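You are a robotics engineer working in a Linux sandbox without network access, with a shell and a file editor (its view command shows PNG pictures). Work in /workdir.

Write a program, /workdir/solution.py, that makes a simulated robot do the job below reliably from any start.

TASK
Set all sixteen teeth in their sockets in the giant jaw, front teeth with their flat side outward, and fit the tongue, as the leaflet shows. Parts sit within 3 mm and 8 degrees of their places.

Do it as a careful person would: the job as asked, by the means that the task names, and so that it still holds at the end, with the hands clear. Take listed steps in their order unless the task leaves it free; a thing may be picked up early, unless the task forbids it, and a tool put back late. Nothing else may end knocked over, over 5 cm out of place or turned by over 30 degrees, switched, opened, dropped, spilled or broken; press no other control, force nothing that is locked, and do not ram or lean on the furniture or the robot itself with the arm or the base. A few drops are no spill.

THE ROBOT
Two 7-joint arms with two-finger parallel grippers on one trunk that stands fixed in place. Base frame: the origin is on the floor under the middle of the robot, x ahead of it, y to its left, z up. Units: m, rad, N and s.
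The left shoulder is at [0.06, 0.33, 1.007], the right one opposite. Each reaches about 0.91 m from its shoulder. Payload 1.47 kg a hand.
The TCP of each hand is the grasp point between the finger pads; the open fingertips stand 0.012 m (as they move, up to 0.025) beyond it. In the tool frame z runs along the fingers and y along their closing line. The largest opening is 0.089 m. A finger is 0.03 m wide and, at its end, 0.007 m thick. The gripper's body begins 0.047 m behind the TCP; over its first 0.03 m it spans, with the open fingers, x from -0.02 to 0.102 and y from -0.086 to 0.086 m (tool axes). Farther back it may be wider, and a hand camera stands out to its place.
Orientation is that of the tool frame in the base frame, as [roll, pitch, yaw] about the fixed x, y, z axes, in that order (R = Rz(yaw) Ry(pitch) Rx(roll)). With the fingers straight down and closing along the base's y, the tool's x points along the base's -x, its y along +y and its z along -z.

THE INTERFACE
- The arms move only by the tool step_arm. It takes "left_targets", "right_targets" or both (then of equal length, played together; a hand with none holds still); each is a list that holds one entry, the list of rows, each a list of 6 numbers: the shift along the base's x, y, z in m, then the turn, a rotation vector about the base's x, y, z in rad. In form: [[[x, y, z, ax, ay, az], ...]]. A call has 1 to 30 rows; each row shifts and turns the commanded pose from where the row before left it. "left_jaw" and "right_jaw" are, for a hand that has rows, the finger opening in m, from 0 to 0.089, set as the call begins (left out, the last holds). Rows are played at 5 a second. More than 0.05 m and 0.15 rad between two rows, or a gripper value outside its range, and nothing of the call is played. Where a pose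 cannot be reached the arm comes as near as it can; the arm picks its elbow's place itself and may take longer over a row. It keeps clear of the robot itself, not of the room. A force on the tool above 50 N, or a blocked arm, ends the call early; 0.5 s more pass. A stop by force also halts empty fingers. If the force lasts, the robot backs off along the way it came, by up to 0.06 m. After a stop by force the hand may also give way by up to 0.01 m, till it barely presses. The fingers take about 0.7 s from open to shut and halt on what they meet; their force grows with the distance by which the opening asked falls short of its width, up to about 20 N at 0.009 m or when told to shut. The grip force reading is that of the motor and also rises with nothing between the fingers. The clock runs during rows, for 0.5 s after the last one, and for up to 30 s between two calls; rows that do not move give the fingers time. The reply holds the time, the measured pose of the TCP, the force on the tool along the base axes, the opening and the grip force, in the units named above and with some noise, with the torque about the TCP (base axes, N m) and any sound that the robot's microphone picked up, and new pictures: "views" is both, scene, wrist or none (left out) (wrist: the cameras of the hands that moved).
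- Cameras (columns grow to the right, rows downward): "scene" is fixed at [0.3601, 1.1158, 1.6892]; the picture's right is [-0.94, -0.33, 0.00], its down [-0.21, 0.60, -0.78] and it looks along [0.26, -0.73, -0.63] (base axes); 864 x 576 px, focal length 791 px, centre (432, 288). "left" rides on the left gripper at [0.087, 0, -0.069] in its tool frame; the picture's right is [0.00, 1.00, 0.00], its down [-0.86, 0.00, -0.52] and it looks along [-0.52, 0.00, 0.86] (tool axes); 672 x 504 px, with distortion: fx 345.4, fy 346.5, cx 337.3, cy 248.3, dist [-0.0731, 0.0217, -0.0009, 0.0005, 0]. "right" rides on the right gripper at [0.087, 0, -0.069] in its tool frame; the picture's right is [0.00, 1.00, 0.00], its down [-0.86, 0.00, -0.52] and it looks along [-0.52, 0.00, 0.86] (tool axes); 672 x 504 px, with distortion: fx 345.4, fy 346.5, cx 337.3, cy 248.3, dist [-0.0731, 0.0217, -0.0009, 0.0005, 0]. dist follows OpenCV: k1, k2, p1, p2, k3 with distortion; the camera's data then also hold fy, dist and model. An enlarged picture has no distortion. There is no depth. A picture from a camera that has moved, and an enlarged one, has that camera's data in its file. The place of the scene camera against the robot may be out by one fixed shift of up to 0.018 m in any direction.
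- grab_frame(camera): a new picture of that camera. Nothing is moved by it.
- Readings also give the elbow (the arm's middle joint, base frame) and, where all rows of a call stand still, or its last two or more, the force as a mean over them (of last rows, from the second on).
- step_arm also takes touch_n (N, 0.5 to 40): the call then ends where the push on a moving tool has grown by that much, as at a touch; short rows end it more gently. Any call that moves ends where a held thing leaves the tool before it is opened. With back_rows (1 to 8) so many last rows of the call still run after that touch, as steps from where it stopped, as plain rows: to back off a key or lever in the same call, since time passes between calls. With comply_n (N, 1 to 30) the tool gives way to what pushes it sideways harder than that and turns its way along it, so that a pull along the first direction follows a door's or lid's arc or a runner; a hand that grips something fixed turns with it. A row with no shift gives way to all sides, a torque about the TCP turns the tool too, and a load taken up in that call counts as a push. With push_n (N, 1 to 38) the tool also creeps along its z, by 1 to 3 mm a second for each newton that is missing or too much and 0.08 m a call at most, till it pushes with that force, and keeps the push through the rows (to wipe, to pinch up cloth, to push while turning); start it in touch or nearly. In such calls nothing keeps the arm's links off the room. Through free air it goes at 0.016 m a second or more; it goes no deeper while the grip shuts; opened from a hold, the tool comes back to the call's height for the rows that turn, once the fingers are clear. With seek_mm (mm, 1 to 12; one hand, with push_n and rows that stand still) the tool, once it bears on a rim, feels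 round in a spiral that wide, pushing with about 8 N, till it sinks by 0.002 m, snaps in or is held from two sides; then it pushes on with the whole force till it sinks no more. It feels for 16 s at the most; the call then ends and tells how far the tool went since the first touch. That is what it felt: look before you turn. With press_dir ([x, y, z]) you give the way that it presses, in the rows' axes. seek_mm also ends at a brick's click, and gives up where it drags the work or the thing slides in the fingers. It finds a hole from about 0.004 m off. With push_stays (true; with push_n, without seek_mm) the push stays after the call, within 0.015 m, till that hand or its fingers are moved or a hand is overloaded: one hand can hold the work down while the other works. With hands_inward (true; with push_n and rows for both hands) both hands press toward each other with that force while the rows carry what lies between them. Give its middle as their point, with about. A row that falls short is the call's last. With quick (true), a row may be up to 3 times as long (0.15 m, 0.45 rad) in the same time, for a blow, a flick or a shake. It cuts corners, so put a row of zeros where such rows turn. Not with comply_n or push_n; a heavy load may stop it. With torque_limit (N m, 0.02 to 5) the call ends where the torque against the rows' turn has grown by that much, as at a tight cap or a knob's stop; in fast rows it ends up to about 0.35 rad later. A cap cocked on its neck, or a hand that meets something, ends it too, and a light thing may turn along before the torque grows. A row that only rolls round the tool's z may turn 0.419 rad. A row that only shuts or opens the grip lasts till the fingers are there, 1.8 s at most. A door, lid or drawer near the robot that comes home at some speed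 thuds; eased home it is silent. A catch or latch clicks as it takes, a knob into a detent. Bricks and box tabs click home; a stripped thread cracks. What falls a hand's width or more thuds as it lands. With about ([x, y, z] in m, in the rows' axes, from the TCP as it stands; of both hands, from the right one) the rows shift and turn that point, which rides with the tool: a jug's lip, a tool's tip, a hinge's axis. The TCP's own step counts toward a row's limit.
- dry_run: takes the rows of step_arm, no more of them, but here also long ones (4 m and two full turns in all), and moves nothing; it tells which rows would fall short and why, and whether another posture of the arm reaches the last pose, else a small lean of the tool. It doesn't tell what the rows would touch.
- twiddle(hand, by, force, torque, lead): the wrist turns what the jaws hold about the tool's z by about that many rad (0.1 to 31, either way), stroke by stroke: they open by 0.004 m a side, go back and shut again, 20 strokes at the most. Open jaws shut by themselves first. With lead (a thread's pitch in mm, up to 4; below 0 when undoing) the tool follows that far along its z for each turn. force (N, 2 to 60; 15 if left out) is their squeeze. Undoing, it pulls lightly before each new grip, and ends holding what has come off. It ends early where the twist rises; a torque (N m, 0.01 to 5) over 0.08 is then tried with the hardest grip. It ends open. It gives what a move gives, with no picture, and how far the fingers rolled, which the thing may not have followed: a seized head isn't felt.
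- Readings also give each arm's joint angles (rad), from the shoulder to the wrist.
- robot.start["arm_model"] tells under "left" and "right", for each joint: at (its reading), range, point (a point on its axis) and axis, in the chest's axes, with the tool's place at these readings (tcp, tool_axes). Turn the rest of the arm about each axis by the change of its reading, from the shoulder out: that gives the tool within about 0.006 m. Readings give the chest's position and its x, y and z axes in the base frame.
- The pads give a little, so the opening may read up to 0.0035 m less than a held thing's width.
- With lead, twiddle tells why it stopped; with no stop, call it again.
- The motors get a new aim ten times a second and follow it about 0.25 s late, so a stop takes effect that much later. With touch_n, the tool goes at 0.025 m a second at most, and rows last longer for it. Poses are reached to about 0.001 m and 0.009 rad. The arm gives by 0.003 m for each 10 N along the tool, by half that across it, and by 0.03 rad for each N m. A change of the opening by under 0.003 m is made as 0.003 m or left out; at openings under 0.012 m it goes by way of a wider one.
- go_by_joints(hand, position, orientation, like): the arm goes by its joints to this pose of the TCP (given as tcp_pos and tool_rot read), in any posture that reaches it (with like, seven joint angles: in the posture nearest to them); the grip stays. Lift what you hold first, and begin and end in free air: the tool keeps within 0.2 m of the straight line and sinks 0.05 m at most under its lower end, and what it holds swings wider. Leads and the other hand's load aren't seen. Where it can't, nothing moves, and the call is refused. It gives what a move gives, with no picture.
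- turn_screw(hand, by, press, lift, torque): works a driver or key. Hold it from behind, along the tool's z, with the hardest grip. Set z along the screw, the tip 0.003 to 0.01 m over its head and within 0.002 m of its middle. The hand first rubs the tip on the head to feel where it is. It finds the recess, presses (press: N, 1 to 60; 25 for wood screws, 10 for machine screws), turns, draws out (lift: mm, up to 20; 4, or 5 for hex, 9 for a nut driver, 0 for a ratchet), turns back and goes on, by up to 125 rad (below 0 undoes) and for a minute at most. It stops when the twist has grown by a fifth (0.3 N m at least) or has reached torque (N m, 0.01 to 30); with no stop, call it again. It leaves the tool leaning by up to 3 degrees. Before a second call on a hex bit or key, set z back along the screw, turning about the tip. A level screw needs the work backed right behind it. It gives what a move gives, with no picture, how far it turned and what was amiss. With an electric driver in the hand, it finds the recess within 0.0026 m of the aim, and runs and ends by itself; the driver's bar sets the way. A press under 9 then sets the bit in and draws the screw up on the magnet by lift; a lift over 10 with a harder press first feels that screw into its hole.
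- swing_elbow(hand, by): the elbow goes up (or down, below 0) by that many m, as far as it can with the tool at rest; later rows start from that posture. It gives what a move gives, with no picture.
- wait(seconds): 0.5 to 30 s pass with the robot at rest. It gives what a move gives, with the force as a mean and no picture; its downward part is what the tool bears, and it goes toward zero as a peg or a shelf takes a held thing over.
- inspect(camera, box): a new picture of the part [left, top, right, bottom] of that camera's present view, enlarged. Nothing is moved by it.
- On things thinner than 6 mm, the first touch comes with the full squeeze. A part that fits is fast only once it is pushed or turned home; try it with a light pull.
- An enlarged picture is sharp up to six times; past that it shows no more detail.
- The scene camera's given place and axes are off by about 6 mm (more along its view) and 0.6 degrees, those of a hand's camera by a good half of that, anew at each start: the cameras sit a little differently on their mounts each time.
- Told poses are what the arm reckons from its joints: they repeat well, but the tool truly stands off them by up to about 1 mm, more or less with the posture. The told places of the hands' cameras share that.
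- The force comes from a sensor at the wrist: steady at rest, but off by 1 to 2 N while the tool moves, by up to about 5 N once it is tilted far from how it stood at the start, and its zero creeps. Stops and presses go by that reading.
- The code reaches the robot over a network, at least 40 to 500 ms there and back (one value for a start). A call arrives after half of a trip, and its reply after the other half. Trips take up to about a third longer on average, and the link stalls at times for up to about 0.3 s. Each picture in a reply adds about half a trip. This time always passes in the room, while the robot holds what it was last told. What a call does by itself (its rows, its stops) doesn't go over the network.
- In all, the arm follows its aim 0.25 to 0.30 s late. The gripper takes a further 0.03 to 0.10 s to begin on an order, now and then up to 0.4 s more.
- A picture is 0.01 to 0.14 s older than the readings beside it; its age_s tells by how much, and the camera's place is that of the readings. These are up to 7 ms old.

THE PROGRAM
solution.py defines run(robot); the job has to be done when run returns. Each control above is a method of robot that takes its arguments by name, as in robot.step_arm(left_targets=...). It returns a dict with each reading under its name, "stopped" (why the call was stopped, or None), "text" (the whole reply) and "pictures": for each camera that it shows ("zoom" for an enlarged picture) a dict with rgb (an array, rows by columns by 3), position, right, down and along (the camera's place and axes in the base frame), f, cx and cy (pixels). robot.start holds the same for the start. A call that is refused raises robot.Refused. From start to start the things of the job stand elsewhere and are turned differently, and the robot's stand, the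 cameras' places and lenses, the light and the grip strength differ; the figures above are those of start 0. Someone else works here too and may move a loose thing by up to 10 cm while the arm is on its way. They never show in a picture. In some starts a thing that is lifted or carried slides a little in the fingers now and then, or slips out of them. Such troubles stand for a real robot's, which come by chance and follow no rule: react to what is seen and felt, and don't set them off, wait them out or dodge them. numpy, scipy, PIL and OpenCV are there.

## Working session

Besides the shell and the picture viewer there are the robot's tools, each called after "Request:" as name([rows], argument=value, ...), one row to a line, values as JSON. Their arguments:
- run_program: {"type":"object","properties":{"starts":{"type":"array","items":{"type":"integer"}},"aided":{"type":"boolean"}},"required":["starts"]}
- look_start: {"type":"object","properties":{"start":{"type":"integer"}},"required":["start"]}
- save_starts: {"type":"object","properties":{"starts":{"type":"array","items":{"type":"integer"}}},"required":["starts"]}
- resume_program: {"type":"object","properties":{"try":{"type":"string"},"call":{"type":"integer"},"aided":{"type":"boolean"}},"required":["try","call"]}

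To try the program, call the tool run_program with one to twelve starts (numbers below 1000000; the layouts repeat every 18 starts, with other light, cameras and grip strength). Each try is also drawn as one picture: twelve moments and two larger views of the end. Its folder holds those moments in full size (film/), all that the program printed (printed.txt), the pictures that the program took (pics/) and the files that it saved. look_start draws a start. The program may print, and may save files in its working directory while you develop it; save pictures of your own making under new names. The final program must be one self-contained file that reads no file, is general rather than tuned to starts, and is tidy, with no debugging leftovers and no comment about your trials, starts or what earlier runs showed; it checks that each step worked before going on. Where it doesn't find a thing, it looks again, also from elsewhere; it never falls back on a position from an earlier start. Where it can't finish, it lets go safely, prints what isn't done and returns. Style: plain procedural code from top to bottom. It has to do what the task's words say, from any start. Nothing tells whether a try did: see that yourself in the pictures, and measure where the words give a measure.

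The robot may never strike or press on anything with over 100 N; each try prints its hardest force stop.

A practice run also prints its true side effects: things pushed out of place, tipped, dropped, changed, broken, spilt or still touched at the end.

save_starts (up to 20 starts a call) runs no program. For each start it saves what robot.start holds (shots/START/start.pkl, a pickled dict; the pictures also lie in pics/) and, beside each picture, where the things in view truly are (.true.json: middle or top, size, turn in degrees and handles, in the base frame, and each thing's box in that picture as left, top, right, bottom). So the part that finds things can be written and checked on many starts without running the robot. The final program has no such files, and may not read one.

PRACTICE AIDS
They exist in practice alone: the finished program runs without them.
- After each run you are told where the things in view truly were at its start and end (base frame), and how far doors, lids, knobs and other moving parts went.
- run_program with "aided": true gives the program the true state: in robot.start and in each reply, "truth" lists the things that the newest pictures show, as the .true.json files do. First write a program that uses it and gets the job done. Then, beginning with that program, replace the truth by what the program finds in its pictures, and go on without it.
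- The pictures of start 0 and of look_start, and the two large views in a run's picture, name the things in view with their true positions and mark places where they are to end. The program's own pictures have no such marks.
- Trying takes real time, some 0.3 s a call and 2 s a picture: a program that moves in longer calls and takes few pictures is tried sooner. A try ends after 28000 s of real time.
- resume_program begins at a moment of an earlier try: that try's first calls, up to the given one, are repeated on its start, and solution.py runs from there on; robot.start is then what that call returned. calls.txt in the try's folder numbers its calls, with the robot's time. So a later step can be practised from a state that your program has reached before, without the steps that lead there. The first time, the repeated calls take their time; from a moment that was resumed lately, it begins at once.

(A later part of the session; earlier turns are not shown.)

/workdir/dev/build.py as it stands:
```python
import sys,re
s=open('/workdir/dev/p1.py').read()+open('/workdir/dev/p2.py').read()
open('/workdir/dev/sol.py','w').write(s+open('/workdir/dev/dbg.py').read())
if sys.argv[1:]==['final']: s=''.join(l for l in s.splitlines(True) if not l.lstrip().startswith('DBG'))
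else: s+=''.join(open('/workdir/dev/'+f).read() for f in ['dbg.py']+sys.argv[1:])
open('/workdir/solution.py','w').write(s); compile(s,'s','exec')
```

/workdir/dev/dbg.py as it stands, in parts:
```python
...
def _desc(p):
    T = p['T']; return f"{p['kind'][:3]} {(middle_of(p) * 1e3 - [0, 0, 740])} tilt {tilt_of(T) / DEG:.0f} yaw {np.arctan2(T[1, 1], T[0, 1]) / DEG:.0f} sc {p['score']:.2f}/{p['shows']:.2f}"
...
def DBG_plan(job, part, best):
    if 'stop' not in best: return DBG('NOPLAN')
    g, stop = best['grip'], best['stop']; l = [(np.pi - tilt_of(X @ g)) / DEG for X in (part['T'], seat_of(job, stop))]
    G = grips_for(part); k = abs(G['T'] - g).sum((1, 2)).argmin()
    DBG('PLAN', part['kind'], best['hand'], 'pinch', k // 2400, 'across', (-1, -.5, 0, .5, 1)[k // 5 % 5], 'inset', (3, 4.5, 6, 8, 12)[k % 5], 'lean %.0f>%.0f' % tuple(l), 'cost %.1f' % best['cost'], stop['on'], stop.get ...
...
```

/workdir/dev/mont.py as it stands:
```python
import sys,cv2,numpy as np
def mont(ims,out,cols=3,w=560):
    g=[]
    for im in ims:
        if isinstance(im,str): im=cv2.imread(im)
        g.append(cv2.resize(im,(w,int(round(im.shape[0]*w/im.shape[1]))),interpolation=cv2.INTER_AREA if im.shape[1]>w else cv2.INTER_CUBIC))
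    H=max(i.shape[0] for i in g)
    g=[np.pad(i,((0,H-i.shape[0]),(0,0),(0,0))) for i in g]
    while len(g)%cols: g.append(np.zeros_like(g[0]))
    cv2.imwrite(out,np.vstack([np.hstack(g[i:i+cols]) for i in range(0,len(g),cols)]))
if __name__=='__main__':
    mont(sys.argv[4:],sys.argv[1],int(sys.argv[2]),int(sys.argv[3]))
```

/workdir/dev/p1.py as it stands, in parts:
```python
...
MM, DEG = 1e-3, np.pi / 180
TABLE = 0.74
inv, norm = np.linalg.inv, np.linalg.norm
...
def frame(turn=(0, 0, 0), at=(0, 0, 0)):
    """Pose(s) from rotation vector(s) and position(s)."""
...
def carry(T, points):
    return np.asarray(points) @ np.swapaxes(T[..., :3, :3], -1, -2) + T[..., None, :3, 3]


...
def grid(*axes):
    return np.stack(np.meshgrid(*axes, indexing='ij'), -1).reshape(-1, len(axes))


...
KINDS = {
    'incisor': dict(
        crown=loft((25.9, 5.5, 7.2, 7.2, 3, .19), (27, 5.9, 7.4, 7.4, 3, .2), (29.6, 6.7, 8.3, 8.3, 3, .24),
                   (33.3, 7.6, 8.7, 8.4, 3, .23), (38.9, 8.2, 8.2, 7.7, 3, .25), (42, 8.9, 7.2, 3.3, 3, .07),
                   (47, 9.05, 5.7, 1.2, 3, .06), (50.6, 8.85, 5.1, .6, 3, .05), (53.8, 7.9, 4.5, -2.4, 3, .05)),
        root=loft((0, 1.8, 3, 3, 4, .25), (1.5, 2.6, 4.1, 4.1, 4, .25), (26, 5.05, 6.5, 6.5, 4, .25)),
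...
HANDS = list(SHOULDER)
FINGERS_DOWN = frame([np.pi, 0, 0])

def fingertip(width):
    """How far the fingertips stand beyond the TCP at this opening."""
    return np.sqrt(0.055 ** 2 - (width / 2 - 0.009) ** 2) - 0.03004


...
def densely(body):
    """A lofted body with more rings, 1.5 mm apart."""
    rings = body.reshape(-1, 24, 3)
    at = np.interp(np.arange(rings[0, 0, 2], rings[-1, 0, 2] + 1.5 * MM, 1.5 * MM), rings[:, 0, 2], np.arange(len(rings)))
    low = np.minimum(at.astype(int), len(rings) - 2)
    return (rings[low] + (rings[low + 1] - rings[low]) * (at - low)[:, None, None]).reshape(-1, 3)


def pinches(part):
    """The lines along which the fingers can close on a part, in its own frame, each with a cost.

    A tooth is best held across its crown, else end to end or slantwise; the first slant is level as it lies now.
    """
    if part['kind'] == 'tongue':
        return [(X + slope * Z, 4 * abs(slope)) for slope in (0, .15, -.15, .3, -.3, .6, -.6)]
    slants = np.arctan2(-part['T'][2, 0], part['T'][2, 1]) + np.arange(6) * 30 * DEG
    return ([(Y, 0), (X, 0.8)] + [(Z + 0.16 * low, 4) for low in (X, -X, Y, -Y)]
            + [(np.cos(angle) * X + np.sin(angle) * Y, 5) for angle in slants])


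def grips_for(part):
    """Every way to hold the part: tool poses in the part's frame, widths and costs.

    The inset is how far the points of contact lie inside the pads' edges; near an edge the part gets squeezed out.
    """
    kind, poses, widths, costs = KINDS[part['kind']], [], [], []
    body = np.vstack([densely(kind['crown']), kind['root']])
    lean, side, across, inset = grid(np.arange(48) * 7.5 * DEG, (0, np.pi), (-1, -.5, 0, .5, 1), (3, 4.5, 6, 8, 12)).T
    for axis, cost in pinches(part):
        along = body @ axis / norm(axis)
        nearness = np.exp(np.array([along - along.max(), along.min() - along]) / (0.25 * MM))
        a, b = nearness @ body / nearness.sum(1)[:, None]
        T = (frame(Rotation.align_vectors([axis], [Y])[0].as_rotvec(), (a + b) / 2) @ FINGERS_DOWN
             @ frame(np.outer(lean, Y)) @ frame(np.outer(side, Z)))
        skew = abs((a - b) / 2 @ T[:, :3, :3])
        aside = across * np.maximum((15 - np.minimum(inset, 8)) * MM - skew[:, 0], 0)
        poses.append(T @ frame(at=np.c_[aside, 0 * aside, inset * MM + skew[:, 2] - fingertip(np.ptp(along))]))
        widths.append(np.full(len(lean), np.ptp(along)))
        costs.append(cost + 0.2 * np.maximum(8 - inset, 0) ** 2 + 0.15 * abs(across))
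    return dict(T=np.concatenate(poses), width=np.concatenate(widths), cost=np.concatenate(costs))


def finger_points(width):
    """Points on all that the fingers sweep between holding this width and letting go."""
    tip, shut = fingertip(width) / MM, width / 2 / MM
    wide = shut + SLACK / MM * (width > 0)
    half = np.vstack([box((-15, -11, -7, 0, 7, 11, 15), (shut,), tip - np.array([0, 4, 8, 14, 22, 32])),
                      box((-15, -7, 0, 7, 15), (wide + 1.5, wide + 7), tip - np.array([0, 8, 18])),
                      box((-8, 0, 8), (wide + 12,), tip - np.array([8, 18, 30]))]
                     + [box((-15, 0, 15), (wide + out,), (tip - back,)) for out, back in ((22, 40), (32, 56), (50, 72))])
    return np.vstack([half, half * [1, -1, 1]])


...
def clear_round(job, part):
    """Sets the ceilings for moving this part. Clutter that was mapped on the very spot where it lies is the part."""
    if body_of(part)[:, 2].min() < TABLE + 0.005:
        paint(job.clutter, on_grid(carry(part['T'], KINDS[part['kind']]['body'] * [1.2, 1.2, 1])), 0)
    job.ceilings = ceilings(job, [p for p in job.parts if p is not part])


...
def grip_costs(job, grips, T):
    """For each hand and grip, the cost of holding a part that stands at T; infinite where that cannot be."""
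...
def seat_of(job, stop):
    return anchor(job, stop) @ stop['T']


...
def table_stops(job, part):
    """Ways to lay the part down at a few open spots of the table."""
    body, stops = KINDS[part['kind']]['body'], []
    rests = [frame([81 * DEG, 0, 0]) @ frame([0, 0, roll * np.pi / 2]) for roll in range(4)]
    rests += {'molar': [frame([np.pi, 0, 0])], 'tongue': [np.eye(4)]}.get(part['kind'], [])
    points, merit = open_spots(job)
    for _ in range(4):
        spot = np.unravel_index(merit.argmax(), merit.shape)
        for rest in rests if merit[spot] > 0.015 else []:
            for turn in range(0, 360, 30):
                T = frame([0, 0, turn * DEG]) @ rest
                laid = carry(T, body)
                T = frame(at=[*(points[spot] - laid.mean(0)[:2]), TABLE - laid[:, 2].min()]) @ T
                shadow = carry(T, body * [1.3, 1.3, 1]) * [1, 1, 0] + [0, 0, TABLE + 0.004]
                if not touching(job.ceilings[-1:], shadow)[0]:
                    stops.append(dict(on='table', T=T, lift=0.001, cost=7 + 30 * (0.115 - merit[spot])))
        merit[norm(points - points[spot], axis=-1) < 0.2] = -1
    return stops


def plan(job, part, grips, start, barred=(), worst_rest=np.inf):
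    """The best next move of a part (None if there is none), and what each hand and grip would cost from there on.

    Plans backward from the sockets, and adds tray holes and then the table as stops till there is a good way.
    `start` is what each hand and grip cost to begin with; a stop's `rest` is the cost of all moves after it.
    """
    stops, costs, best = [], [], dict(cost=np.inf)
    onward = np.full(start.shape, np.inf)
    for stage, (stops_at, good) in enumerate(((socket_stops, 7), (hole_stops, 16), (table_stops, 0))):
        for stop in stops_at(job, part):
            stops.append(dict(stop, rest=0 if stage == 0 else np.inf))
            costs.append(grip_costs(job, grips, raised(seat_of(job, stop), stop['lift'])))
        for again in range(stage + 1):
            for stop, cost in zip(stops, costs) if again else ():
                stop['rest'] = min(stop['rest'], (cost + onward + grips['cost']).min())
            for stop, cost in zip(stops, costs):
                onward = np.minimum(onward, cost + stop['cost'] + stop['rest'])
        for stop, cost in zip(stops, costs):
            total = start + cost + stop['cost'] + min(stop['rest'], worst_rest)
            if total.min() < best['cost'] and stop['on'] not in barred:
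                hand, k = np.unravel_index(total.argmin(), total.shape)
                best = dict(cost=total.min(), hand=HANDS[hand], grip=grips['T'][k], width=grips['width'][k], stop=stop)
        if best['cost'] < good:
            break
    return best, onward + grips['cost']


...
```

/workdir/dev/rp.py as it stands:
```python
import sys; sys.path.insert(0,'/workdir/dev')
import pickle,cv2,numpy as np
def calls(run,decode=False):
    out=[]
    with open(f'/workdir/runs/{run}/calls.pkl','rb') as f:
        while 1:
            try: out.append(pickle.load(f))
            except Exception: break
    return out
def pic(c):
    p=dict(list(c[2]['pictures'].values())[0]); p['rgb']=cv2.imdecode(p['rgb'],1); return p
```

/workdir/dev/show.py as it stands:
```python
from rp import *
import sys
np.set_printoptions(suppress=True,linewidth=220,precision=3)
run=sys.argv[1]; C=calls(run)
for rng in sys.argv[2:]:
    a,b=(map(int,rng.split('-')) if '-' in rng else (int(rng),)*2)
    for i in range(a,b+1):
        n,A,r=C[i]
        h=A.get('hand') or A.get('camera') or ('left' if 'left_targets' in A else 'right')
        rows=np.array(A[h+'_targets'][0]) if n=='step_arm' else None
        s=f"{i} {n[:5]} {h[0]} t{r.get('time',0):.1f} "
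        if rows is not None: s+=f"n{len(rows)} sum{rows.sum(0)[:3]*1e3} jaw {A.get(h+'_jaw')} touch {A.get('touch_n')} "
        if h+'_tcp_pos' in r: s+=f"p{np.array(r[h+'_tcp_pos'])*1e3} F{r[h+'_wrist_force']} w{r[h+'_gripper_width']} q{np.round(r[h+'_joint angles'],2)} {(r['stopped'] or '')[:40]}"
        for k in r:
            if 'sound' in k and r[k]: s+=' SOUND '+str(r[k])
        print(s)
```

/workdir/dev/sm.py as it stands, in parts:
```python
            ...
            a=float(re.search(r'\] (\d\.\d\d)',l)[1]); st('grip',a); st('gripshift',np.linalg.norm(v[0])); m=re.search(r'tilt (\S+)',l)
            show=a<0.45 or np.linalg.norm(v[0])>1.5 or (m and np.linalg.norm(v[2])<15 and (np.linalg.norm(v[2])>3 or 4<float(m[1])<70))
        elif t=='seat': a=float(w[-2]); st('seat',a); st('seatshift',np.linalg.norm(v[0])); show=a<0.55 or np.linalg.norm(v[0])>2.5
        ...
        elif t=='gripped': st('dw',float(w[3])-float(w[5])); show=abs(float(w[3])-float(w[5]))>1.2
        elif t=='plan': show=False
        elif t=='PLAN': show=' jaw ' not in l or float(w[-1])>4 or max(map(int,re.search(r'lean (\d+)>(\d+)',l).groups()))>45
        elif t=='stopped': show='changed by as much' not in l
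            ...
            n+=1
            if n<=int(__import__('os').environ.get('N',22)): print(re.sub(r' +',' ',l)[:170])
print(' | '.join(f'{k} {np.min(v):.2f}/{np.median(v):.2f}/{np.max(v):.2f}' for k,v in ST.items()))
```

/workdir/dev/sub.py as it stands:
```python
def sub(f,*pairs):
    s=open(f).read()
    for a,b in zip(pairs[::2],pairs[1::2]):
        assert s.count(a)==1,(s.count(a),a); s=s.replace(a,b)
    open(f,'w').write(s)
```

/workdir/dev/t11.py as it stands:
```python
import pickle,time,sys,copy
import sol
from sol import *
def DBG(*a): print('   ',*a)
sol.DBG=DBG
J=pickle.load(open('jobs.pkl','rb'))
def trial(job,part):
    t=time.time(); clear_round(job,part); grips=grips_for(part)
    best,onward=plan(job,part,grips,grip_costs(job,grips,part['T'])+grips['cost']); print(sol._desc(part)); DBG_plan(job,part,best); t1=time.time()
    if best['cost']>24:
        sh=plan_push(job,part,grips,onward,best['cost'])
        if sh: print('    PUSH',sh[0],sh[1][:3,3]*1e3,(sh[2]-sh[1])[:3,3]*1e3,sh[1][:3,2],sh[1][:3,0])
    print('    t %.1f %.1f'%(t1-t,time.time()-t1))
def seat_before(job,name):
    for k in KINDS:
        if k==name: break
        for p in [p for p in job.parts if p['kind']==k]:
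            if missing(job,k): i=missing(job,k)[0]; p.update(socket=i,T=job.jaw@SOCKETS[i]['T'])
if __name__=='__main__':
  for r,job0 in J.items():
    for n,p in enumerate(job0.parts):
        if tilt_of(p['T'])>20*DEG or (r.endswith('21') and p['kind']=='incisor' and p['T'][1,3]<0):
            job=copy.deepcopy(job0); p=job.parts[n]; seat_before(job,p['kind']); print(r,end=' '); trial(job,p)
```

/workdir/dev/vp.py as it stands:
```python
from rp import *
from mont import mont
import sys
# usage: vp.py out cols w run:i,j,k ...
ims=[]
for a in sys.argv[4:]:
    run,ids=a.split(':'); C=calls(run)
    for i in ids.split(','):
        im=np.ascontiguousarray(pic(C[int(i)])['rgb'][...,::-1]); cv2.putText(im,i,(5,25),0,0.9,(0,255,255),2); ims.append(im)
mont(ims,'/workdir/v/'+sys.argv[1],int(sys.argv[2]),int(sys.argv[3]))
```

Request:
run_program(starts=[72,73,76,66,67,71], aided=true)

```text
start 72: the program ran to its end; ended at 913 s after 561 calls; force stops 0; side effects: none; picture: runs/021_start72/film.png
truly, at the start (base frame, m): giant jaw middle [0.725, 0.124, 0.762], turned -93.0 degrees; incisor tooth middle [0.644, 0.413, 0.772], turned -90.0 degrees; incisor tooth middle [0.704, 0.358, 0.772], turned -90.0 degrees; incisor tooth middle [0.691, -0.164, 0.772], turned -85.0 degrees; incisor tooth middle [0.654, -0.187, 0.767], turned 103.0 degrees; canine tooth middle [0.704, 0.468, 0.774], turned -90.0 degrees; canine tooth middle [0.697, -0.219, 0.774], turned -85.0 degrees; premolar tooth middle [0.644, 0.357, 0.77], turned -90.0 degrees; premolar tooth middle [0.704, 0.303, 0.77], turned -90.0 degrees; premolar tooth middle [0.681, -0.055, 0.77], turned -85.0 degrees; premolar tooth middle [0.746, -0.104, 0.77], turned -85.0 degrees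; molar tooth middle [0.644, 0.467, 0.769], turned -90.0 degrees; molar tooth middle [0.885, 0.499, 0.764], turned -21.0 degrees; molar tooth middle [0.704, 0.413, 0.769], turned -90.0 degrees; molar tooth middle [0.686, -0.11, 0.769], turned -85.0 degrees; molar tooth middle [0.751, -0.159, 0.769], turned -85.0 degrees
truly, at the end (base frame, m): giant jaw middle [0.725, 0.124, 0.762], turned -93.0 degrees; incisor tooth middle [0.643, 0.118, 0.786], turned -78.0 degrees; incisor tooth middle [0.651, 0.102, 0.786], turned -56.0 degrees; incisor tooth middle [0.653, 0.153, 0.786], turned -129.0 degrees; incisor tooth middle [0.644, 0.137, 0.786], turned -108.0 degrees; canine tooth middle [0.665, 0.086, 0.789], turned -39.0 degrees; canine tooth middle [0.669, 0.167, 0.789], turned -145.0 degrees; premolar tooth middle [0.688, 0.178, 0.784], turned -155.0 degrees; premolar tooth middle [0.711, 0.187, 0.784], turned 17.0 degrees; premolar tooth middle [0.684, 0.074, 0.784], turned -30.0 degrees; premolar tooth middle [0.705, 0.063, 0.784], turned 157.0 degrees; molar tooth middle [0.739, 0.194, 0.783], turned -169.0 degrees; molar tooth middle [0.802, 0.04, 0.783], turned -5.0 degrees; molar tooth middle [0.733, 0.053, 0.783], turned 163.0 degrees; molar tooth middle [0.774, 0.199, 0.783], turned 5.0 degrees; molar tooth middle [0.767, 0.045, 0.783], turned 170.0 degrees
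All sixteen teeth and the tongue are in place.

start 73: the program ran to its end; ended at 1602 s after 1261 calls; force stops 0; side effects: none; picture: runs/021_start73/film.png
truly, at the start (base frame, m): giant jaw middle [0.74, 0.23, 0.762], turned -90.0 degrees; incisor tooth middle [0.644, 0.513, 0.772], turned -90.0 degrees; incisor tooth middle [0.753, 0.587, 0.772], turned 78.0 degrees; incisor tooth middle [0.62, -0.058, 0.767], turned 139.0 degrees; incisor tooth middle [0.62, 0.093, 0.767], turned 103.0 degrees; canine tooth middle [0.704, 0.568, 0.774], turned -90.0 degrees; canine tooth middle [0.664, -0.11, 0.774], turned -90.0 degrees; premolar tooth middle [0.644, 0.457, 0.77], turned -90.0 degrees; premolar tooth middle [0.704, 0.403, 0.77], turned -90.0 degrees; premolar tooth middle [0.665, 0.055, 0.77], turned -90.0 degrees; premolar tooth middle [0.726, 0.094, 0.751], turned -101.0 degrees; molar tooth middle [0.644, 0.568, 0.769], turned -90.0 degrees; molar tooth middle [0.644, 0.403, 0.769], turned -90.0 degrees; molar tooth middle [0.704, 0.513, 0.769], turned -90.0 degrees; molar tooth middle [0.665, 0.0, 0.769], turned -90.0 degrees; molar tooth middle [0.724, -0.055, 0.769], turned -90.0 degrees
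truly, at the end (base frame, m): giant jaw middle [0.74, 0.23, 0.762], turned -90.0 degrees; incisor tooth middle [0.659, 0.221, 0.786], turned -75.0 degrees; incisor tooth middle [0.668, 0.205, 0.786], turned -53.0 degrees; incisor tooth middle [0.668, 0.256, 0.786], turned -127.0 degrees; incisor tooth middle [0.659, 0.239, 0.786], turned -104.0 degrees; canine tooth middle [0.682, 0.27, 0.789], turned -143.0 degrees; canine tooth middle [0.682, 0.19, 0.789], turned -38.0 degrees; premolar tooth middle [0.701, 0.282, 0.784], turned -152.0 degrees; premolar tooth middle [0.723, 0.292, 0.784], turned -159.0 degrees; premolar tooth middle [0.701, 0.177, 0.784], turned -28.0 degrees; premolar tooth middle [0.723, 0.168, 0.784], turned 159.0 degrees; molar tooth middle [0.751, 0.301, 0.783], turned -166.0 degrees; molar tooth middle [0.751, 0.16, 0.783], turned 166.0 degrees; molar tooth middle [0.786, 0.153, 0.783], turned 172.0 degrees; molar tooth middle [0.786, 0.307, 0.783], turned 7.0 degrees; molar tooth middle [0.821, 0.149, 0.783], turned -3.0 degrees
Not fitted: 1 x tongue

start 76: the program ran to its end; ended at 955 s after 570 calls; force stops 0; side effects: none; picture: runs/021_start76/film.png
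truly, at the start (base frame, m): giant jaw middle [0.74, 0.18, 0.762], turned -90.0 degrees; incisor tooth middle [0.598, 0.524, 0.746], turned 68.0 degrees; incisor tooth middle [0.708, 0.405, 0.772], turned -90.0 degrees; incisor tooth middle [0.621, -0.19, 0.767], turned -129.0 degrees; incisor tooth middle [0.759, -0.065, 0.767], turned -75.0 degrees; canine tooth middle [0.776, 0.526, 0.774], turned 71.0 degrees; canine tooth middle [0.66, -0.157, 0.774], turned -90.0 degrees; premolar tooth middle [0.648, 0.405, 0.77], turned -90.0 degrees; premolar tooth middle [0.708, 0.35, 0.77], turned -90.0 degrees; premolar tooth middle [0.62, -0.012, 0.765], turned 179.0 degrees; premolar tooth middle [0.72, -0.048, 0.77], turned -90.0 degrees; molar tooth middle [0.648, 0.515, 0.769], turned -90.0 degrees; molar tooth middle [0.648, 0.35, 0.769], turned -90.0 degrees; molar tooth middle [0.708, 0.46, 0.769], turned -90.0 degrees; molar tooth middle [0.66, -0.047, 0.769], turned -90.0 degrees; molar tooth middle [0.72, -0.102, 0.769], turned -90.0 degrees
truly, at the end (base frame, m): giant jaw middle [0.74, 0.18, 0.762], turned -90.0 degrees; incisor tooth middle [0.668, 0.155, 0.786], turned -53.0 degrees; incisor tooth middle [0.668, 0.206, 0.786], turned -127.0 degrees; incisor tooth middle [0.659, 0.19, 0.786], turned -104.0 degrees; incisor tooth middle [0.659, 0.171, 0.786], turned -76.0 degrees; canine tooth middle [0.682, 0.14, 0.789], turned -38.0 degrees; canine tooth middle [0.682, 0.22, 0.789], turned -142.0 degrees; premolar tooth middle [0.701, 0.127, 0.784], turned 152.0 degrees; premolar tooth middle [0.722, 0.242, 0.784], turned -160.0 degrees; premolar tooth middle [0.701, 0.232, 0.784], turned -152.0 degrees; premolar tooth middle [0.723, 0.118,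 0.784], turned -21.0 degrees; molar tooth middle [0.751, 0.251, 0.783], turned -166.0 degrees; molar tooth middle [0.751, 0.109, 0.783], turned 166.0 degrees; molar tooth middle [0.786, 0.103, 0.783], turned 172.0 degrees; molar tooth middle [0.786, 0.257, 0.783], turned 8.0 degrees; molar tooth middle [0.821, 0.26, 0.783], turned 3.0 degrees
All sixteen teeth and the tongue are in place.

start 66: the program ran to its end; ended at 803 s after 574 calls; force stops 0; side effects: none; picture: runs/021_start66/film.png
truly, at the start (base frame, m): giant jaw middle [0.74, 0.13, 0.762], turned -90.0 degrees; incisor tooth middle [0.815, 0.484, 0.767], turned -175.0 degrees; incisor tooth middle [0.704, 0.358, 0.772], turned -90.0 degrees; incisor tooth middle [0.66, -0.173, 0.772], turned -90.0 degrees; incisor tooth middle [0.622, -0.044, 0.767], turned -4.0 degrees; canine tooth middle [0.704, 0.468, 0.774], turned -90.0 degrees; canine tooth middle [0.66, -0.228, 0.774], turned -90.0 degrees; premolar tooth middle [0.644, 0.357, 0.77], turned -90.0 degrees; premolar tooth middle [0.704, 0.303, 0.77], turned -90.0 degrees; premolar tooth middle [0.685, -0.01, 0.765], turned -87.0 degrees; premolar tooth middle [0.769, -0.07, 0.748], turned -55.0 degrees; molar tooth middle [0.644, 0.468, 0.769], turned -90.0 degrees; molar tooth middle [0.644, 0.303, 0.769], turned -90.0 degrees; molar tooth middle [0.704, 0.413, 0.769], turned -90.0 degrees; molar tooth middle [0.66, -0.118, 0.769], turned -90.0 degrees; molar tooth middle [0.72, -0.173, 0.769], turned -90.0 degrees
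truly, at the end (base frame, m): giant jaw middle [0.74, 0.13, 0.762], turned -90.0 degrees; incisor tooth middle [0.667, 0.155, 0.786], turned -127.0 degrees; incisor tooth middle [0.667, 0.104, 0.786], turned -53.0 degrees; incisor tooth middle [0.659, 0.139, 0.786], turned -104.0 degrees; incisor tooth middle [0.659, 0.121, 0.786], turned -77.0 degrees; canine tooth middle [0.682, 0.09, 0.789], turned -37.0 degrees; canine tooth middle [0.682, 0.17, 0.789], turned -142.0 degrees; premolar tooth middle [0.702, 0.182, 0.784], turned -152.0 degrees; premolar tooth middle [0.723, 0.192, 0.784], turned 21.0 degrees; premolar tooth middle [0.702, 0.077, 0.784], turned -28.0 degrees; premolar tooth middle [0.723, 0.068, 0.784], turned -20.0 degrees; molar tooth middle [0.786, 0.208, 0.783], turned -172.0 degrees; molar tooth middle [0.751, 0.2, 0.783], turned 14.0 degrees; molar tooth middle [0.751, 0.06, 0.783], turned 166.0 degrees; molar tooth middle [0.821, 0.21, 0.783], turned 2.0 degrees; molar tooth middle [0.786, 0.053, 0.783], turned 172.0 degrees
All sixteen teeth and the tongue are in place.

start 67: the program ran to its end; ended at 759 s after 525 calls; force stops 0; side effects: none; picture: runs/021_start67/film.png
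truly, at the start (base frame, m): giant jaw middle [0.74, 0.13, 0.762], turned -90.0 degrees; incisor tooth middle [0.644, 0.413, 0.772], turned -90.0 degrees; incisor tooth middle [0.759, 0.474, 0.772], turned -99.0 degrees; incisor tooth middle [0.758, -0.046, 0.767], turned 177.0 degrees; incisor tooth middle [0.623, -0.016, 0.767], turned 171.0 degrees; canine tooth middle [0.704, 0.468, 0.774], turned -90.0 degrees; canine tooth middle [0.66, -0.207, 0.774], turned -90.0 degrees; premolar tooth middle [0.644, 0.357, 0.77], turned -90.0 degrees; premolar tooth middle [0.704, 0.303, 0.77], turned -90.0 degrees; premolar tooth middle [0.597, -0.075, 0.748], turned -3.0 degrees; premolar tooth middle [0.72, -0.098, 0.77], turned -90.0 degrees; molar tooth middle [0.644, 0.468, 0.769], turned -90.0 degrees; molar tooth middle [0.644, 0.303, 0.769], turned -90.0 degrees; molar tooth middle [0.704, 0.413, 0.769], turned -90.0 degrees; molar tooth middle [0.66, -0.098, 0.769], turned -90.0 degrees; molar tooth middle [0.72, -0.153, 0.769], turned -90.0 degrees
truly, at the end (base frame, m): giant jaw middle [0.74, 0.13, 0.762], turned -90.0 degrees; incisor tooth middle [0.667, 0.156, 0.786], turned -127.0 degrees; incisor tooth middle [0.667, 0.105, 0.786], turned -53.0 degrees; incisor tooth middle [0.659, 0.121, 0.786], turned -76.0 degrees; incisor tooth middle [0.66, 0.139, 0.786], turned -104.0 degrees; canine tooth middle [0.682, 0.09, 0.789], turned -38.0 degrees; canine tooth middle [0.682, 0.17, 0.789], turned -142.0 degrees; premolar tooth middle [0.701, 0.183, 0.784], turned -153.0 degrees; premolar tooth middle [0.701, 0.078, 0.784], turned -27.0 degrees; premolar tooth middle [0.723, 0.192, 0.784], turned 21.0 degrees; premolar tooth middle [0.723, 0.068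, 0.784], turned 160.0 degrees; molar tooth middle [0.786, 0.207, 0.783], turned -172.0 degrees; molar tooth middle [0.751, 0.201, 0.783], turned 14.0 degrees; molar tooth middle [0.82, 0.211, 0.783], turned -178.0 degrees; molar tooth middle [0.751, 0.06, 0.783], turned -14.0 degrees; molar tooth middle [0.785, 0.053, 0.783], turned 172.0 degrees
All sixteen teeth and the tongue are in place.

start 71: the program ran to its end; ended at 863 s after 569 calls; force stops 0; side effects: none; picture: runs/021_start71/film.png
truly, at the start (base frame, m): giant jaw middle [0.722, 0.028, 0.762], turned -91.0 degrees; incisor tooth middle [0.644, 0.313, 0.772], turned -90.0 degrees; incisor tooth middle [0.704, 0.258, 0.772], turned -90.0 degrees; incisor tooth middle [0.664, -0.259, 0.772], turned -87.0 degrees; incisor tooth middle [0.76, -0.208, 0.767], turned -159.0 degrees; canine tooth middle [0.704, 0.368, 0.774], turned -90.0 degrees; canine tooth middle [0.667, -0.314, 0.774], turned -87.0 degrees; premolar tooth middle [0.644, 0.257, 0.77], turned -90.0 degrees; premolar tooth middle [0.704, 0.203, 0.77], turned -90.0 degrees; premolar tooth middle [0.658, -0.15, 0.77], turned -87.0 degrees; premolar tooth middle [0.721, -0.201, 0.77], turned -87.0 degrees; molar tooth middle [0.644, 0.368, 0.769], turned -90.0 degrees; molar tooth middle [0.644, 0.203, 0.769], turned -90.0 degrees; molar tooth middle [0.823, 0.409, 0.754], turned 29.0 degrees; molar tooth middle [0.661, -0.205, 0.769], turned -87.0 degrees; molar tooth middle [0.724, -0.256, 0.769], turned -87.0 degrees
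truly, at the end (base frame, m): giant jaw middle [0.722, 0.028, 0.762], turned -91.0 degrees; incisor tooth middle [0.64, 0.02, 0.786], turned -77.0 degrees; incisor tooth middle [0.641, 0.038, 0.786], turned -105.0 degrees; incisor tooth middle [0.648, 0.004, 0.786], turned -54.0 degrees; incisor tooth middle [0.649, 0.055, 0.786], turned -125.0 degrees; canine tooth middle [0.663, -0.012, 0.788], turned -39.0 degrees; canine tooth middle [0.664, 0.069, 0.789], turned -142.0 degrees; premolar tooth middle [0.684, 0.081, 0.784], turned 28.0 degrees; premolar tooth middle [0.706, 0.09, 0.784], turned 20.0 degrees; premolar tooth middle [0.682, -0.024, 0.784], turned 152.0 degrees; premolar tooth middle [0.703, -0.034, 0.784], turned 159.0 degrees; molar tooth middle [0.769, 0.105, 0.783], turned -173.0 degrees; molar tooth middle [0.734, 0.098, 0.783], turned 13.0 degrees; molar tooth middle [0.804, 0.107, 0.783], turned 1.0 degrees; molar tooth middle [0.801, -0.054, 0.783], turned -3.0 degrees; molar tooth middle [0.731, -0.043, 0.783], turned 165.0 degrees
All sixteen teeth and the tongue are in place.
```

```bash
cd /workdir; sed -i "s/        elif t=='plan': show=False/        elif t in('plan','push'): show=False/; s/show=a<0.45 or np.linalg.norm(v\[0\])>1.5 or/show=a<0.42 or np.linalg.norm(v[0])>2 or/; s/print(re.sub(r' +',' ',l)\[:170\])/print(re.sub(r' +',' ',l if t=='grip' else l.split('|')[0])[:130])/; s/float(w\[-1\])>4 or/float(w[-1])>8 or/" dev/sm.py; N=26 python dev/sm.py 021
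```

```text
== 021_start66
 60 65 SURVEY jaw [740.2 130.8 739.9] 0.1 i99 p98 i98 m97 c95 i95 m95 p95 m92 p91 c91 m91 m90 m88 i84 p79 t75
 278 370 NOPLAN
 278 370 PUSH right [ 765.4 -117.2 771.2] [ 6.1 34.5 0. ] lean 30
 282 390 FAIL at [ 0.8 -0.1 0.8]
 316 419 SURVEY jaw [740.1 130.7 740. ] -0.0 m92 m92 m91 m90 m89 m86 t81 p80
 331 440 PLAN premolar left pinch 0 across 1 inset 3 lean 41>39 cost 24.7 table None lift 1.0
 352 481 PLAN premolar left pinch 0 across 1 inset 6 lean 5>75 cost 9.9 jaw 9 lift 11.0
 487 678 PLAN molar right pinch 0 across 0 inset 8 lean 7>7 cost 7.1 5 None lift 1.0
 574 802 END cpu 46
== 021_start67
 60 68 SURVEY jaw [739.5 130.9 739.2] 0.0 i97 p95 p95 i95 i93 m93 p92 c91 p90 m89 i89 m88 c87 m86 m84 m82 t73
 129 172 grip [0.1 0.2 0.1] [ 0. 0.1 -0.1] 0.34 | true inc d [-1. -0.3 0.9] tilt 1 yaw -168
 134 179 sits 1 [ 0.6 -0.1 2.1] [ 0.1 0.6 -0.3] 0.98 29
 278 389 PLAN premolar left pinch 0 across 1 inset 6 lean 56>23 cost 10.1 4 None lift 1.0
 280 395 FLY left 0.8 mm 0.3 deg [ 1.6 0.7 -0.9 1.9 -1. 0.4 1.8] [ 0.9 0.5 0. 2. 0. -0. 1. ] None
 290 413 lowered, short 16.6 [0.0, 0.0, 0.2]
 312 445 grip [-0.4 -0.7 -0.5] [-0.1 -0.1 -0.1] 0.45 | true pre d [ 0.3 -1.6 3.3] tilt 4 yaw -72
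 425 616 grip [-0.1 -0.2 -0. ] [-0.1 -0. 0.2] 0.50 | true mol d [-3. 2. 2.7] tilt 6 yaw 84
 438 632 PLAN molar right pinch 0 across 0 inset 8 lean 8>8 cost 6.8 5 None lift 1.0
 487 707 gripped 46.4 of 47.7 [0.4, 0.3, 0.2]
 491 714 grip [ 0. -1.2 0.3] [0. 0. 0.9] 0.41 | true mol d [-15. 67.4 -54.2] tilt 0 yaw -76
 525 759 END cpu 23
== 021_start71
 60 74 calibrated 0.40
 60 74 SURVEY jaw [721.9 28.5 740.3] -1.0 i92 m91 m89 i87 m87 p86 c85 p84 p84 p81 m81 m80 i76 c74 m74 i74 t71
 83 114 seat jaw [ 0.7 -2.8 -0. ] 0.81 262
 84 114 grip [-0. -0.6 -0. ] [ 0.2 -0. -0. ] 0.51 | true inc d [ 0.7 -0.6 0.8] tilt 7 yaw -160
 86 119 lowered, short 3.3 [-0.2, 0.5, 0.0]
 129 185 seat jaw [-0.1 -3. 0. ] 0.81 234
 130 185 grip [ 0.5 -0.9 0.3] [-0. 0.3 0.1] 0.46 | true inc d [-1.1 0.6 2.3] tilt 5 yaw 175
 132 189 lowered, short 3.8 [0.2, 2.3, 0.6]
 152 221 seat jaw [-0.4 3.3 0. ] 0.88 249
 200 296 lowered, short 4.1 [-0.2, -0.2, -0.4]
 220 325 grip [-0.1 -0.9 -0.2] [-0.1 0. -0. ] 0.46 | true pre d [2.1 0.6 2. ] tilt 5 yaw -62
 266 402 grip [-0.1 -0.7 -0.2] [-0.3 -0. -0.1] 0.77 | true pre d [2. 0. 2.7] tilt 2 yaw -69
 354 543 stopped stopped in row 4 (right hand): the held thing left the tool; the commanded pose is now the measured one
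 354 543 LOST
 387 574 SURVEY jaw [721.9 28.4 740. ] -1.0 m91 m85 t74 m71 m67
 454 674 PLAN molar right pinch 0 across 1 inset 8 lean 13>52 cost 3.2 jaw 15 lift 4.0
 462 692 seat jaw [0.1 1. 0. ] 0.48 50
 477 712 PLAN molar left pinch 0 across 1 inset 8 lean 27>24 cost 12.6 table None lift 1.0
 534 811 seat jaw [ 1. -2.7 -0. ] 0.64 56
 540 819 sits 16 [ 0.3 0.7 -1.7] [-0.6 0.3 -0.8] 0.89 32
 569 863 END cpu 36
== 021_start72
 60 79 SURVEY jaw [724.7 124.8 740.2] -2.7 p97 p92 i91 m90 p89 m89 p88 m87 i87 i87 c87 i86 m85 m82 c77 t69 m59
 75 108 look mol [886. 499.1 11.6] tilt 174 yaw 68 sc 0.65/0.64 moved 0.6 9 
 403 640 PLAN molar right pinch 1 across 0 inset 8 lean 15>15 cost 7.3 5 None lift 1.0
 447 709 look mol [885.9 499. 11.9] tilt 172 yaw 68 sc 0.59/0.61 moved 0.3 3 
 454 716 look mol [885.9 499. 11.8] tilt 171 yaw 69 sc 0.64/0.66 moved 0.2 3 
 454 716 PLAN molar left pinch 0 across 1 inset 6 lean 42>38 cost 29.1 table None lift 1.0
 457 730 pre mol [886.1 499.6 12.5] tilt 172 yaw 69 sc 1.00/0.97 moved 1.0 1 
 475 763 PLAN molar left pinch 0 across 1 inset 6 lean 69>31 cost 18.8 table None lift 1.0
 496 810 PLAN molar left pinch 0 across -0.5 inset 8 lean 46>30 cost 4.2 jaw 15 lift 8.0
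 561 913 END cpu 43
== 021_start73
 60 65 SURVEY jaw [740.5 231.1 740.5] 0.1 i99 m98 m98 c95 p90 i89 p87 i85 m85 m84 m83 p83 i80 p78 t77 c76 m70
 108 145 grip [ 0.3 -0.2 0.3] [-1.1 0.1 0.1] 0.59 | true inc d [0.2 1.5 1.7] tilt 5 yaw 143
 277 378 NOPLAN
 277 378 PUSH left [679.5 99.1 771.5] [75. 0. 0.] lean 15
 315 430 SURVEY jaw [740.6 231.3 740. ] -0.0 m98 m98 t83 m82 p81 m77 m75 m69
 330 450 PLAN premolar left pinch 1 across 1 inset 8 lean 34>45 cost 10.0 5 None lift 5.0
 426 594 grip [ 0.6 -0.8 0.6] [-0. 0. -0.] 0.57 | true mol d [ 0.2 -1.5 1.7] tilt 5 yaw -82
 462 647 PLAN molar left pinch 0 across 1 inset 8 lean 53>52 cost 5.6 jaw 14 lift 4.0
 471 667 seat jaw [-1. 0.6 0. ] 0.52 50
 472 667 grip [-0.2 -0.7 -0.2] [ 0.1 -0. 0.2] 0.40 | true mol d [-36.4 -4.9 -64. ] tilt 0 yaw -83
 474 672 lowered, short 3.2 [-0.3, -0.3, -0.8]
 501 715 sits 15 [0.5 1.7 1.1] [-2.1 0.6 -0.6] 0.99 27
 515 734 stopped stopped in row 4 (left hand): the held thing left the tool; the commanded pose is now the measured one
 515 734 LOST
 548 761 SURVEY jaw [741. 231.4 740. ] 0.1 t81
 563 780 NOPLAN
 563 780 PUSH left [810.9 540.9 772.3] [ 6.1 -34.5 0. ] lean 30
 601 827 SURVEY jaw [740.9 231.5 740. ] -0.1 t83
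 616 846 NOPLAN
 616 846 PUSH left [815. 406. 772.7] [ 3.5 19.7 0. ] lean 30
 654 890 SURVEY jaw [741. 231.7 740. ] -0.1 t83
 669 909 NOPLAN
 669 909 PUSH left [815.1 528.5 772. ] [ 9.6 -54.2 0. ] lean 30
 707 956 SURVEY jaw [740.9 231.6 740. ] -0.1 t86
 722 976 NOPLAN
 722 976 PUSH left [811. 473.1 772.3] [ 12. -32.9 0. ] lean 30
== 021_start76
 60 83 SURVEY jaw [740.4 180.2 740.2] -0.2 i99 i98 p92 m90 p90 m89 m89 p89 c88 m87 c84 p82 i81 i80 m77 m76 t67
 91 140 sits 0 [0.5 0.4 4.3] [-0.7 0.4 -0.8] 0.53 32
 144 224 sits 1 [-0.4 0.1 2.2] [-0.1 -0.4 -0.1] 0.99 28
 159 243 PLAN incisor left pinch 0 across -0.5 inset 4.5 lean 4>2 cost 22.5 table None lift 1.0
 179 284 look inc [570.1 54.1 7.7] tilt 83 yaw 59 sc 0.97/0.81 moved 3.1 15 
 179 284 PLAN incisor left pinch 6 across 1 inset 3 lean 53>30 cost 20.2 4 None lift 5.0
 201 328 look inc [708.2 404.4 45.3] tilt 0 yaw -178 sc 0.80/0.73 moved 3.4 2 
 476 800 PLAN molar right pinch 0 across 0 inset 8 lean 15>15 cost 6.8 5 None lift 1.0
 570 955 END cpu 35
cal 0.40/0.72/0.85 | look_tooth 0.59/0.94/1.13 | pre_tooth 0.79/0.98/0.99 | dw -1.30/-0.50/0.00 | seat 0.48/0.81/0.90 | seatshift 0.00/0.72/3.32 | grip 0.34/0.66/0.80 | gripshift 0.20/0.93/1.82 | short -1.30/0.00/16.60 | sits 0.44/0.73/0.99 | sitsshift 0.00/0.73/4.35 | look_ton 0.68/0.84/0.89 | pre_ton 0.94/0.94/0.95 | sitsT 0.57/0.70/0.91 | check 0.66/0.72/0.82
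```

```bash
cd /workdir/dev; grep -E "look ton|PLAN tong|gripped 4" ../runs/021_start73/log.txt | sed -E 's/ +/ /g; s/\| true.*//' | cut -c1-110 | awk 'NR<4 || NR%3==0' | head -12; python show.py 021_start73 513-515 | cut -c1-190;  python show.py 021_start71 352-354 | cut -c1-190; grep -E "PLAN" ../runs/021_start71/log.txt | awk '$1>340 && $1<356'; python vp.py a.png 3 400 021_start73:559,561,563,718,720,722
```

```text
 509 723 look ton [780.6 486.1 35.4] tilt 0 yaw -90 sc 0.88/0.85 moved 0.6 0 
 509 723 PLAN tongue left pinch 2 across 0 inset 8 lean 18>18 cost 2.1 jaw 16 lift 1.0
 514 732 gripped 46.7 of 47.7 [-0.4, 0.5, -0.5]
 609 840 look ton [837. 458. 10.8] tilt 175 yaw -82 sc 0.84/0.86 moved 0.5 0 
 669 909 look ton [837.8 471.6 10.7] tilt 175 yaw -79 sc 0.84/0.84 moved 0.5 1 
 768 1033 look ton [853. 398.4 11.1] tilt 176 yaw -84 sc 0.82/0.85 moved 0.4 3 
 828 1100 look ton [859.7 410.2 10.9] tilt 175 yaw -79 sc 0.84/0.85 moved 0.1 1 
 921 1201 look ton [861.1 399.2 11.5] tilt 175 yaw -79 sc 0.83/0.82 moved 0.7 1 
 975 1258 look ton [861.5 399.3 10.8] tilt 175 yaw -78 sc 0.83/0.83 moved 0.5 1 
1057 1357 look ton [861.4 399.3 11.1] tilt 175 yaw -79 sc 0.80/0.82 moved 0.4 1 
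1139 1459 look ton [861.5 399.2 11. ] tilt 175 yaw -78 sc 0.85/0.84 moved 0.2 0 
1226 1549 look ton [861.4 399.3 10.9] tilt 175 yaw -79 sc 0.87/0.86 moved 0.3 1 
513 step_ l t730.2 n12 sum[  6.553  -1.124 -40.338] jaw None touch 3 p[778.4 495.1 789.3] F[-0.5, 0.4, -0.1] w0.0557 q[-0.06  1.03 -0.18  1.08 -0.13  0.85  1.53] 
514 step_ l t731.8 n4 sum[0. 0. 0.] jaw 0.0 touch None p[778.3 495.1 788.1] F[-0.4, 0.5, -0.5] w0.0467 q[-0.06  1.03 -0.19  1.08 -0.13  0.84  1.54] 
515 step_ l t734.2 n4 sum[ 0.  0. 30.] jaw None touch None p[779.  494.6 818.9] F[-0.3, 0.8, -0.1] w0.0 q[-0.06  0.98 -0.19  1.07 -0.12  0.89  1.52] stopped in row 4 (left hand): the held t
352 step_ r t539.2 n12 sum[ -0.583   0.716 -39.923] jaw None touch 3 p[ 661.7 -204.1  799.2] F[-0.2, 0.2, 0.2] w0.0377 q[-0.14  0.7   0.28  1.63  0.31  0.84 -1.75] 
353 step_ r t541.1 n4 sum[0. 0. 0.] jaw 0.0 touch None p[ 661.8 -204.2  799.3] F[-0.3, 0.1, 0.7] w0.0288 q[-0.14  0.7   0.28  1.63  0.31  0.84 -1.75] 
354 step_ r t542.8 n4 sum[ 0.  0. 30.] jaw None touch None p[ 661.2 -204.   829.5] F[-0.5, 0.3, 0.2] w0.0 q[-0.14  0.64  0.28  1.62  0.3   0.9  -1.73] stopped in row 4 (right hand): the held
 348   530 PLAN molar right pinch 0 across 1 inset 8 lean 23>22 cost 1.3 jaw 11 lift 4.0
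```

View /workdir/v/a.png

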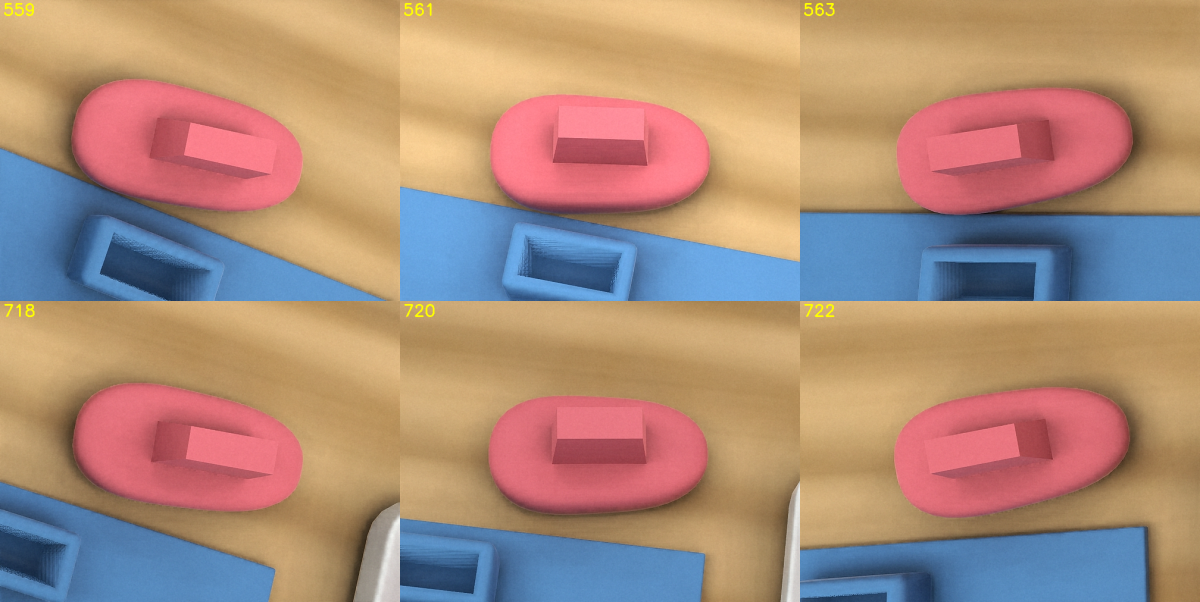

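```bash
cd /workdir/dev; ls ../runs/021_start73; python - <<'E'
from sub import sub
s=open('p1.py').read()
a=s.index("def pinches(part)"); b=s.index("def finger_points(")
s=s[:a]+'''def pinches(part):
    """The pieces of a part that the fingers can close on, each with a closing line and a cost.

    A tooth is best held across its crown, else end to end or slantwise; the first slant is level as it lies now.
    The tongue is held across its blade, or by the peg if it has to be turned over.
    """
    crown, root = (densely(KINDS[part['kind']][piece]) for piece in ('crown', 'root'))
    if part['kind'] == 'tongue':
        return ([(crown, X + slope * Z, 4 * abs(slope)) for slope in (0, .15, -.15, .3, -.3, .65, -.65)]
                + [(root[root[:, 2] < 0.011], axis, 4) for axis in (X, Y)])
    slants = np.arctan2(-part['T'][2, 0], part['T'][2, 1]) + np.arange(6) * 30 * DEG
    return ([(crown, Y, 0), (crown, X, 0.8)] + [(np.r_[crown, root], Z + 0.16 * low, 4) for low in (X, -X, Y, -Y)]
            + [(crown, np.cos(angle) * X + np.sin(angle) * Y, 5) for angle in slants])


def grips_for(part):
    """Every way to hold the part: tool poses in the part's frame, widths and costs.

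    The inset is how far the points of contact lie inside the pads' edges; near an edge the part gets squeezed out.
    """
    poses, widths, costs = [], [], []
    underside = KINDS[part['kind']]['crown'][:, 2].min()
    lean, side, across, inset = grid(np.arange(48) * 7.5 * DEG, (0, np.pi), (-1, -.5, 0, .5, 1), (3, 4.5, 6, 8, 12)).T
    for piece, axis, cost in pinches(part):
        along = piece @ axis / norm(axis)
        width = np.ptp(along)
        nearness = np.exp(np.array([along - along.max(), along.min() - along]) / (0.25 * MM))
        a, b = nearness @ piece / nearness.sum(1)[:, None]
        T = (frame(Rotation.align_vectors([axis], [Y])[0].as_rotvec(), (a + b) / 2) @ FINGERS_DOWN
             @ frame(np.outer(lean, Y)) @ frame(np.outer(side, Z)))
        skew = abs((a - b) / 2 @ T[:, :3, :3])
        aside = across * np.maximum((15 - np.minimum(inset, 8)) * MM - skew[:, 0], 0)
        T = T @ frame(at=np.c_[aside, 0 * aside, inset * MM + skew[:, 2] - fingertip(width)])
        in_crown = piece[:, 2].max() < underside and carry(T, finger_points(width))[..., 2].max(1) > underside - MM
        poses.append(T)
        widths.append(np.full(len(T), width))
        costs.append(np.where(in_crown, np.inf, cost + 0.2 * np.maximum(8 - inset, 0) ** 2 + 0.15 * abs(across)))
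    return dict(T=np.concatenate(poses), width=np.concatenate(widths), cost=np.concatenate(costs))


'''+s[b:]
open('p1.py','w').write(s)
sub('p1.py',"for again in range(stage + 1):","for again in range(2 * stage + 1):",
"""    rests += {'molar': [frame([np.pi, 0, 0])], 'tongue': [np.eye(4)]}.get(part['kind'], [])
""","""    rests += {'molar': [FINGERS_DOWN], 'tongue': [FINGERS_DOWN, np.eye(4)]}.get(part['kind'], [])
""","""[FINGERS_DOWN], 'tongue': [FINGERS_DOWN, np.eye(4)]}""","""[UPSIDE_DOWN], 'tongue': [UPSIDE_DOWN, np.eye(4)]}""",
"FINGERS_DOWN = frame([np.pi, 0, 0])","FINGERS_DOWN = UPSIDE_DOWN = frame([np.pi, 0, 0])")
E
python build.py; cat > t15.py <<'E'
# follow the plan chain for a dropped tongue
from t11 import *
def lay(kind,tilt_axis,yaw,x,y,z=0):
    T=frame([0,0,yaw*DEG])@frame(np.array(tilt_axis)*DEG); b=carry(T,KINDS[kind]['body']); m=carry(T,[KINDS[kind]['middle']])[0]
    return frame(at=[x-m[0],y-m[1],TABLE+z-b[:,2].min()])@T
def chain(job,p):
    for k in range(5):
        clear_round(job,p); grips=grips_for(p); best,onward=plan(job,p,grips,grip_costs(job,grips,p['T'])+grips['cost']); print('  ',sol._desc(p)[:46],end=''); DBG_plan(job,p,best)
        if 'stop' not in best or best['stop']['on']=='jaw': break
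        p['T']=seat_of(job,best['stop'])
if __name__=='__main__':
  for r,a,yaw,x,y in (('014_start19',[175,0,0],8,.837,.458),('014_start18',[0,69,0],93,.770,.264),('014_start18',[0,69,0],30,.83,.30),('014_start18',[175,0,0],100,.84,-.05)):
    job=copy.deepcopy(J[r]); seat_before(job,'tongue'); p=[p for p in job.parts if p['kind']=='tongue'][0]; p['T']=lay('tongue',a,yaw,x,y); print(r); chain(job,p)
E
time python t15.py
```

```text
calls.pkl
calls.txt
film
film.png
log.txt
pics
printed.txt
solution.py
014_start19
   ton [837.  458.   12.1] tilt 175 yaw -82 sc 0.    PLAN tongue left pinch 8 across 1 inset 6 lean 30>30 cost 26.5 table None lift 1.0
   ton [580.  152.   10.8] tilt 180 yaw -90 sc 0.    PLAN tongue left pinch 0 across -1 inset 6 lean 45>54 cost 13.8 table None lift 1.0
   ton [583.1 153.8  45.7] tilt 81 yaw -150 sc 0.    PLAN tongue left pinch 0 across 0 inset 8 lean 36>45 cost 2.2 jaw 16 lift 1.0
014_start18
   ton [770.  264.   23.2] tilt 69 yaw -177 sc 0.    NOPLAN
014_start18
   ton [830.  300.   23.2] tilt 69 yaw 120 sc 0.7    NOPLAN
014_start18
   ton [840.  -50.   12.1] tilt 175 yaw 10 sc 0.7    PLAN tongue right pinch 0 across 1 inset 6 lean 50>54 cost 21.3 table None lift 1.0
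   ton [ 578.2 -128.9   45.7] tilt 81 yaw 120 sc     PLAN tongue left pinch 0 across 0 inset 8 lean 43>38 cost 9.4 table None lift 1.0
   ton [580.  224.   29.2] tilt 0 yaw -120 sc 0.7    PLAN tongue left pinch 0 across -0.5 inset 8 lean 15>15 cost 0.5 jaw 16 lift 1.0
real	0m31.640s
user	0m31.761s
sys	0m0.140s
```

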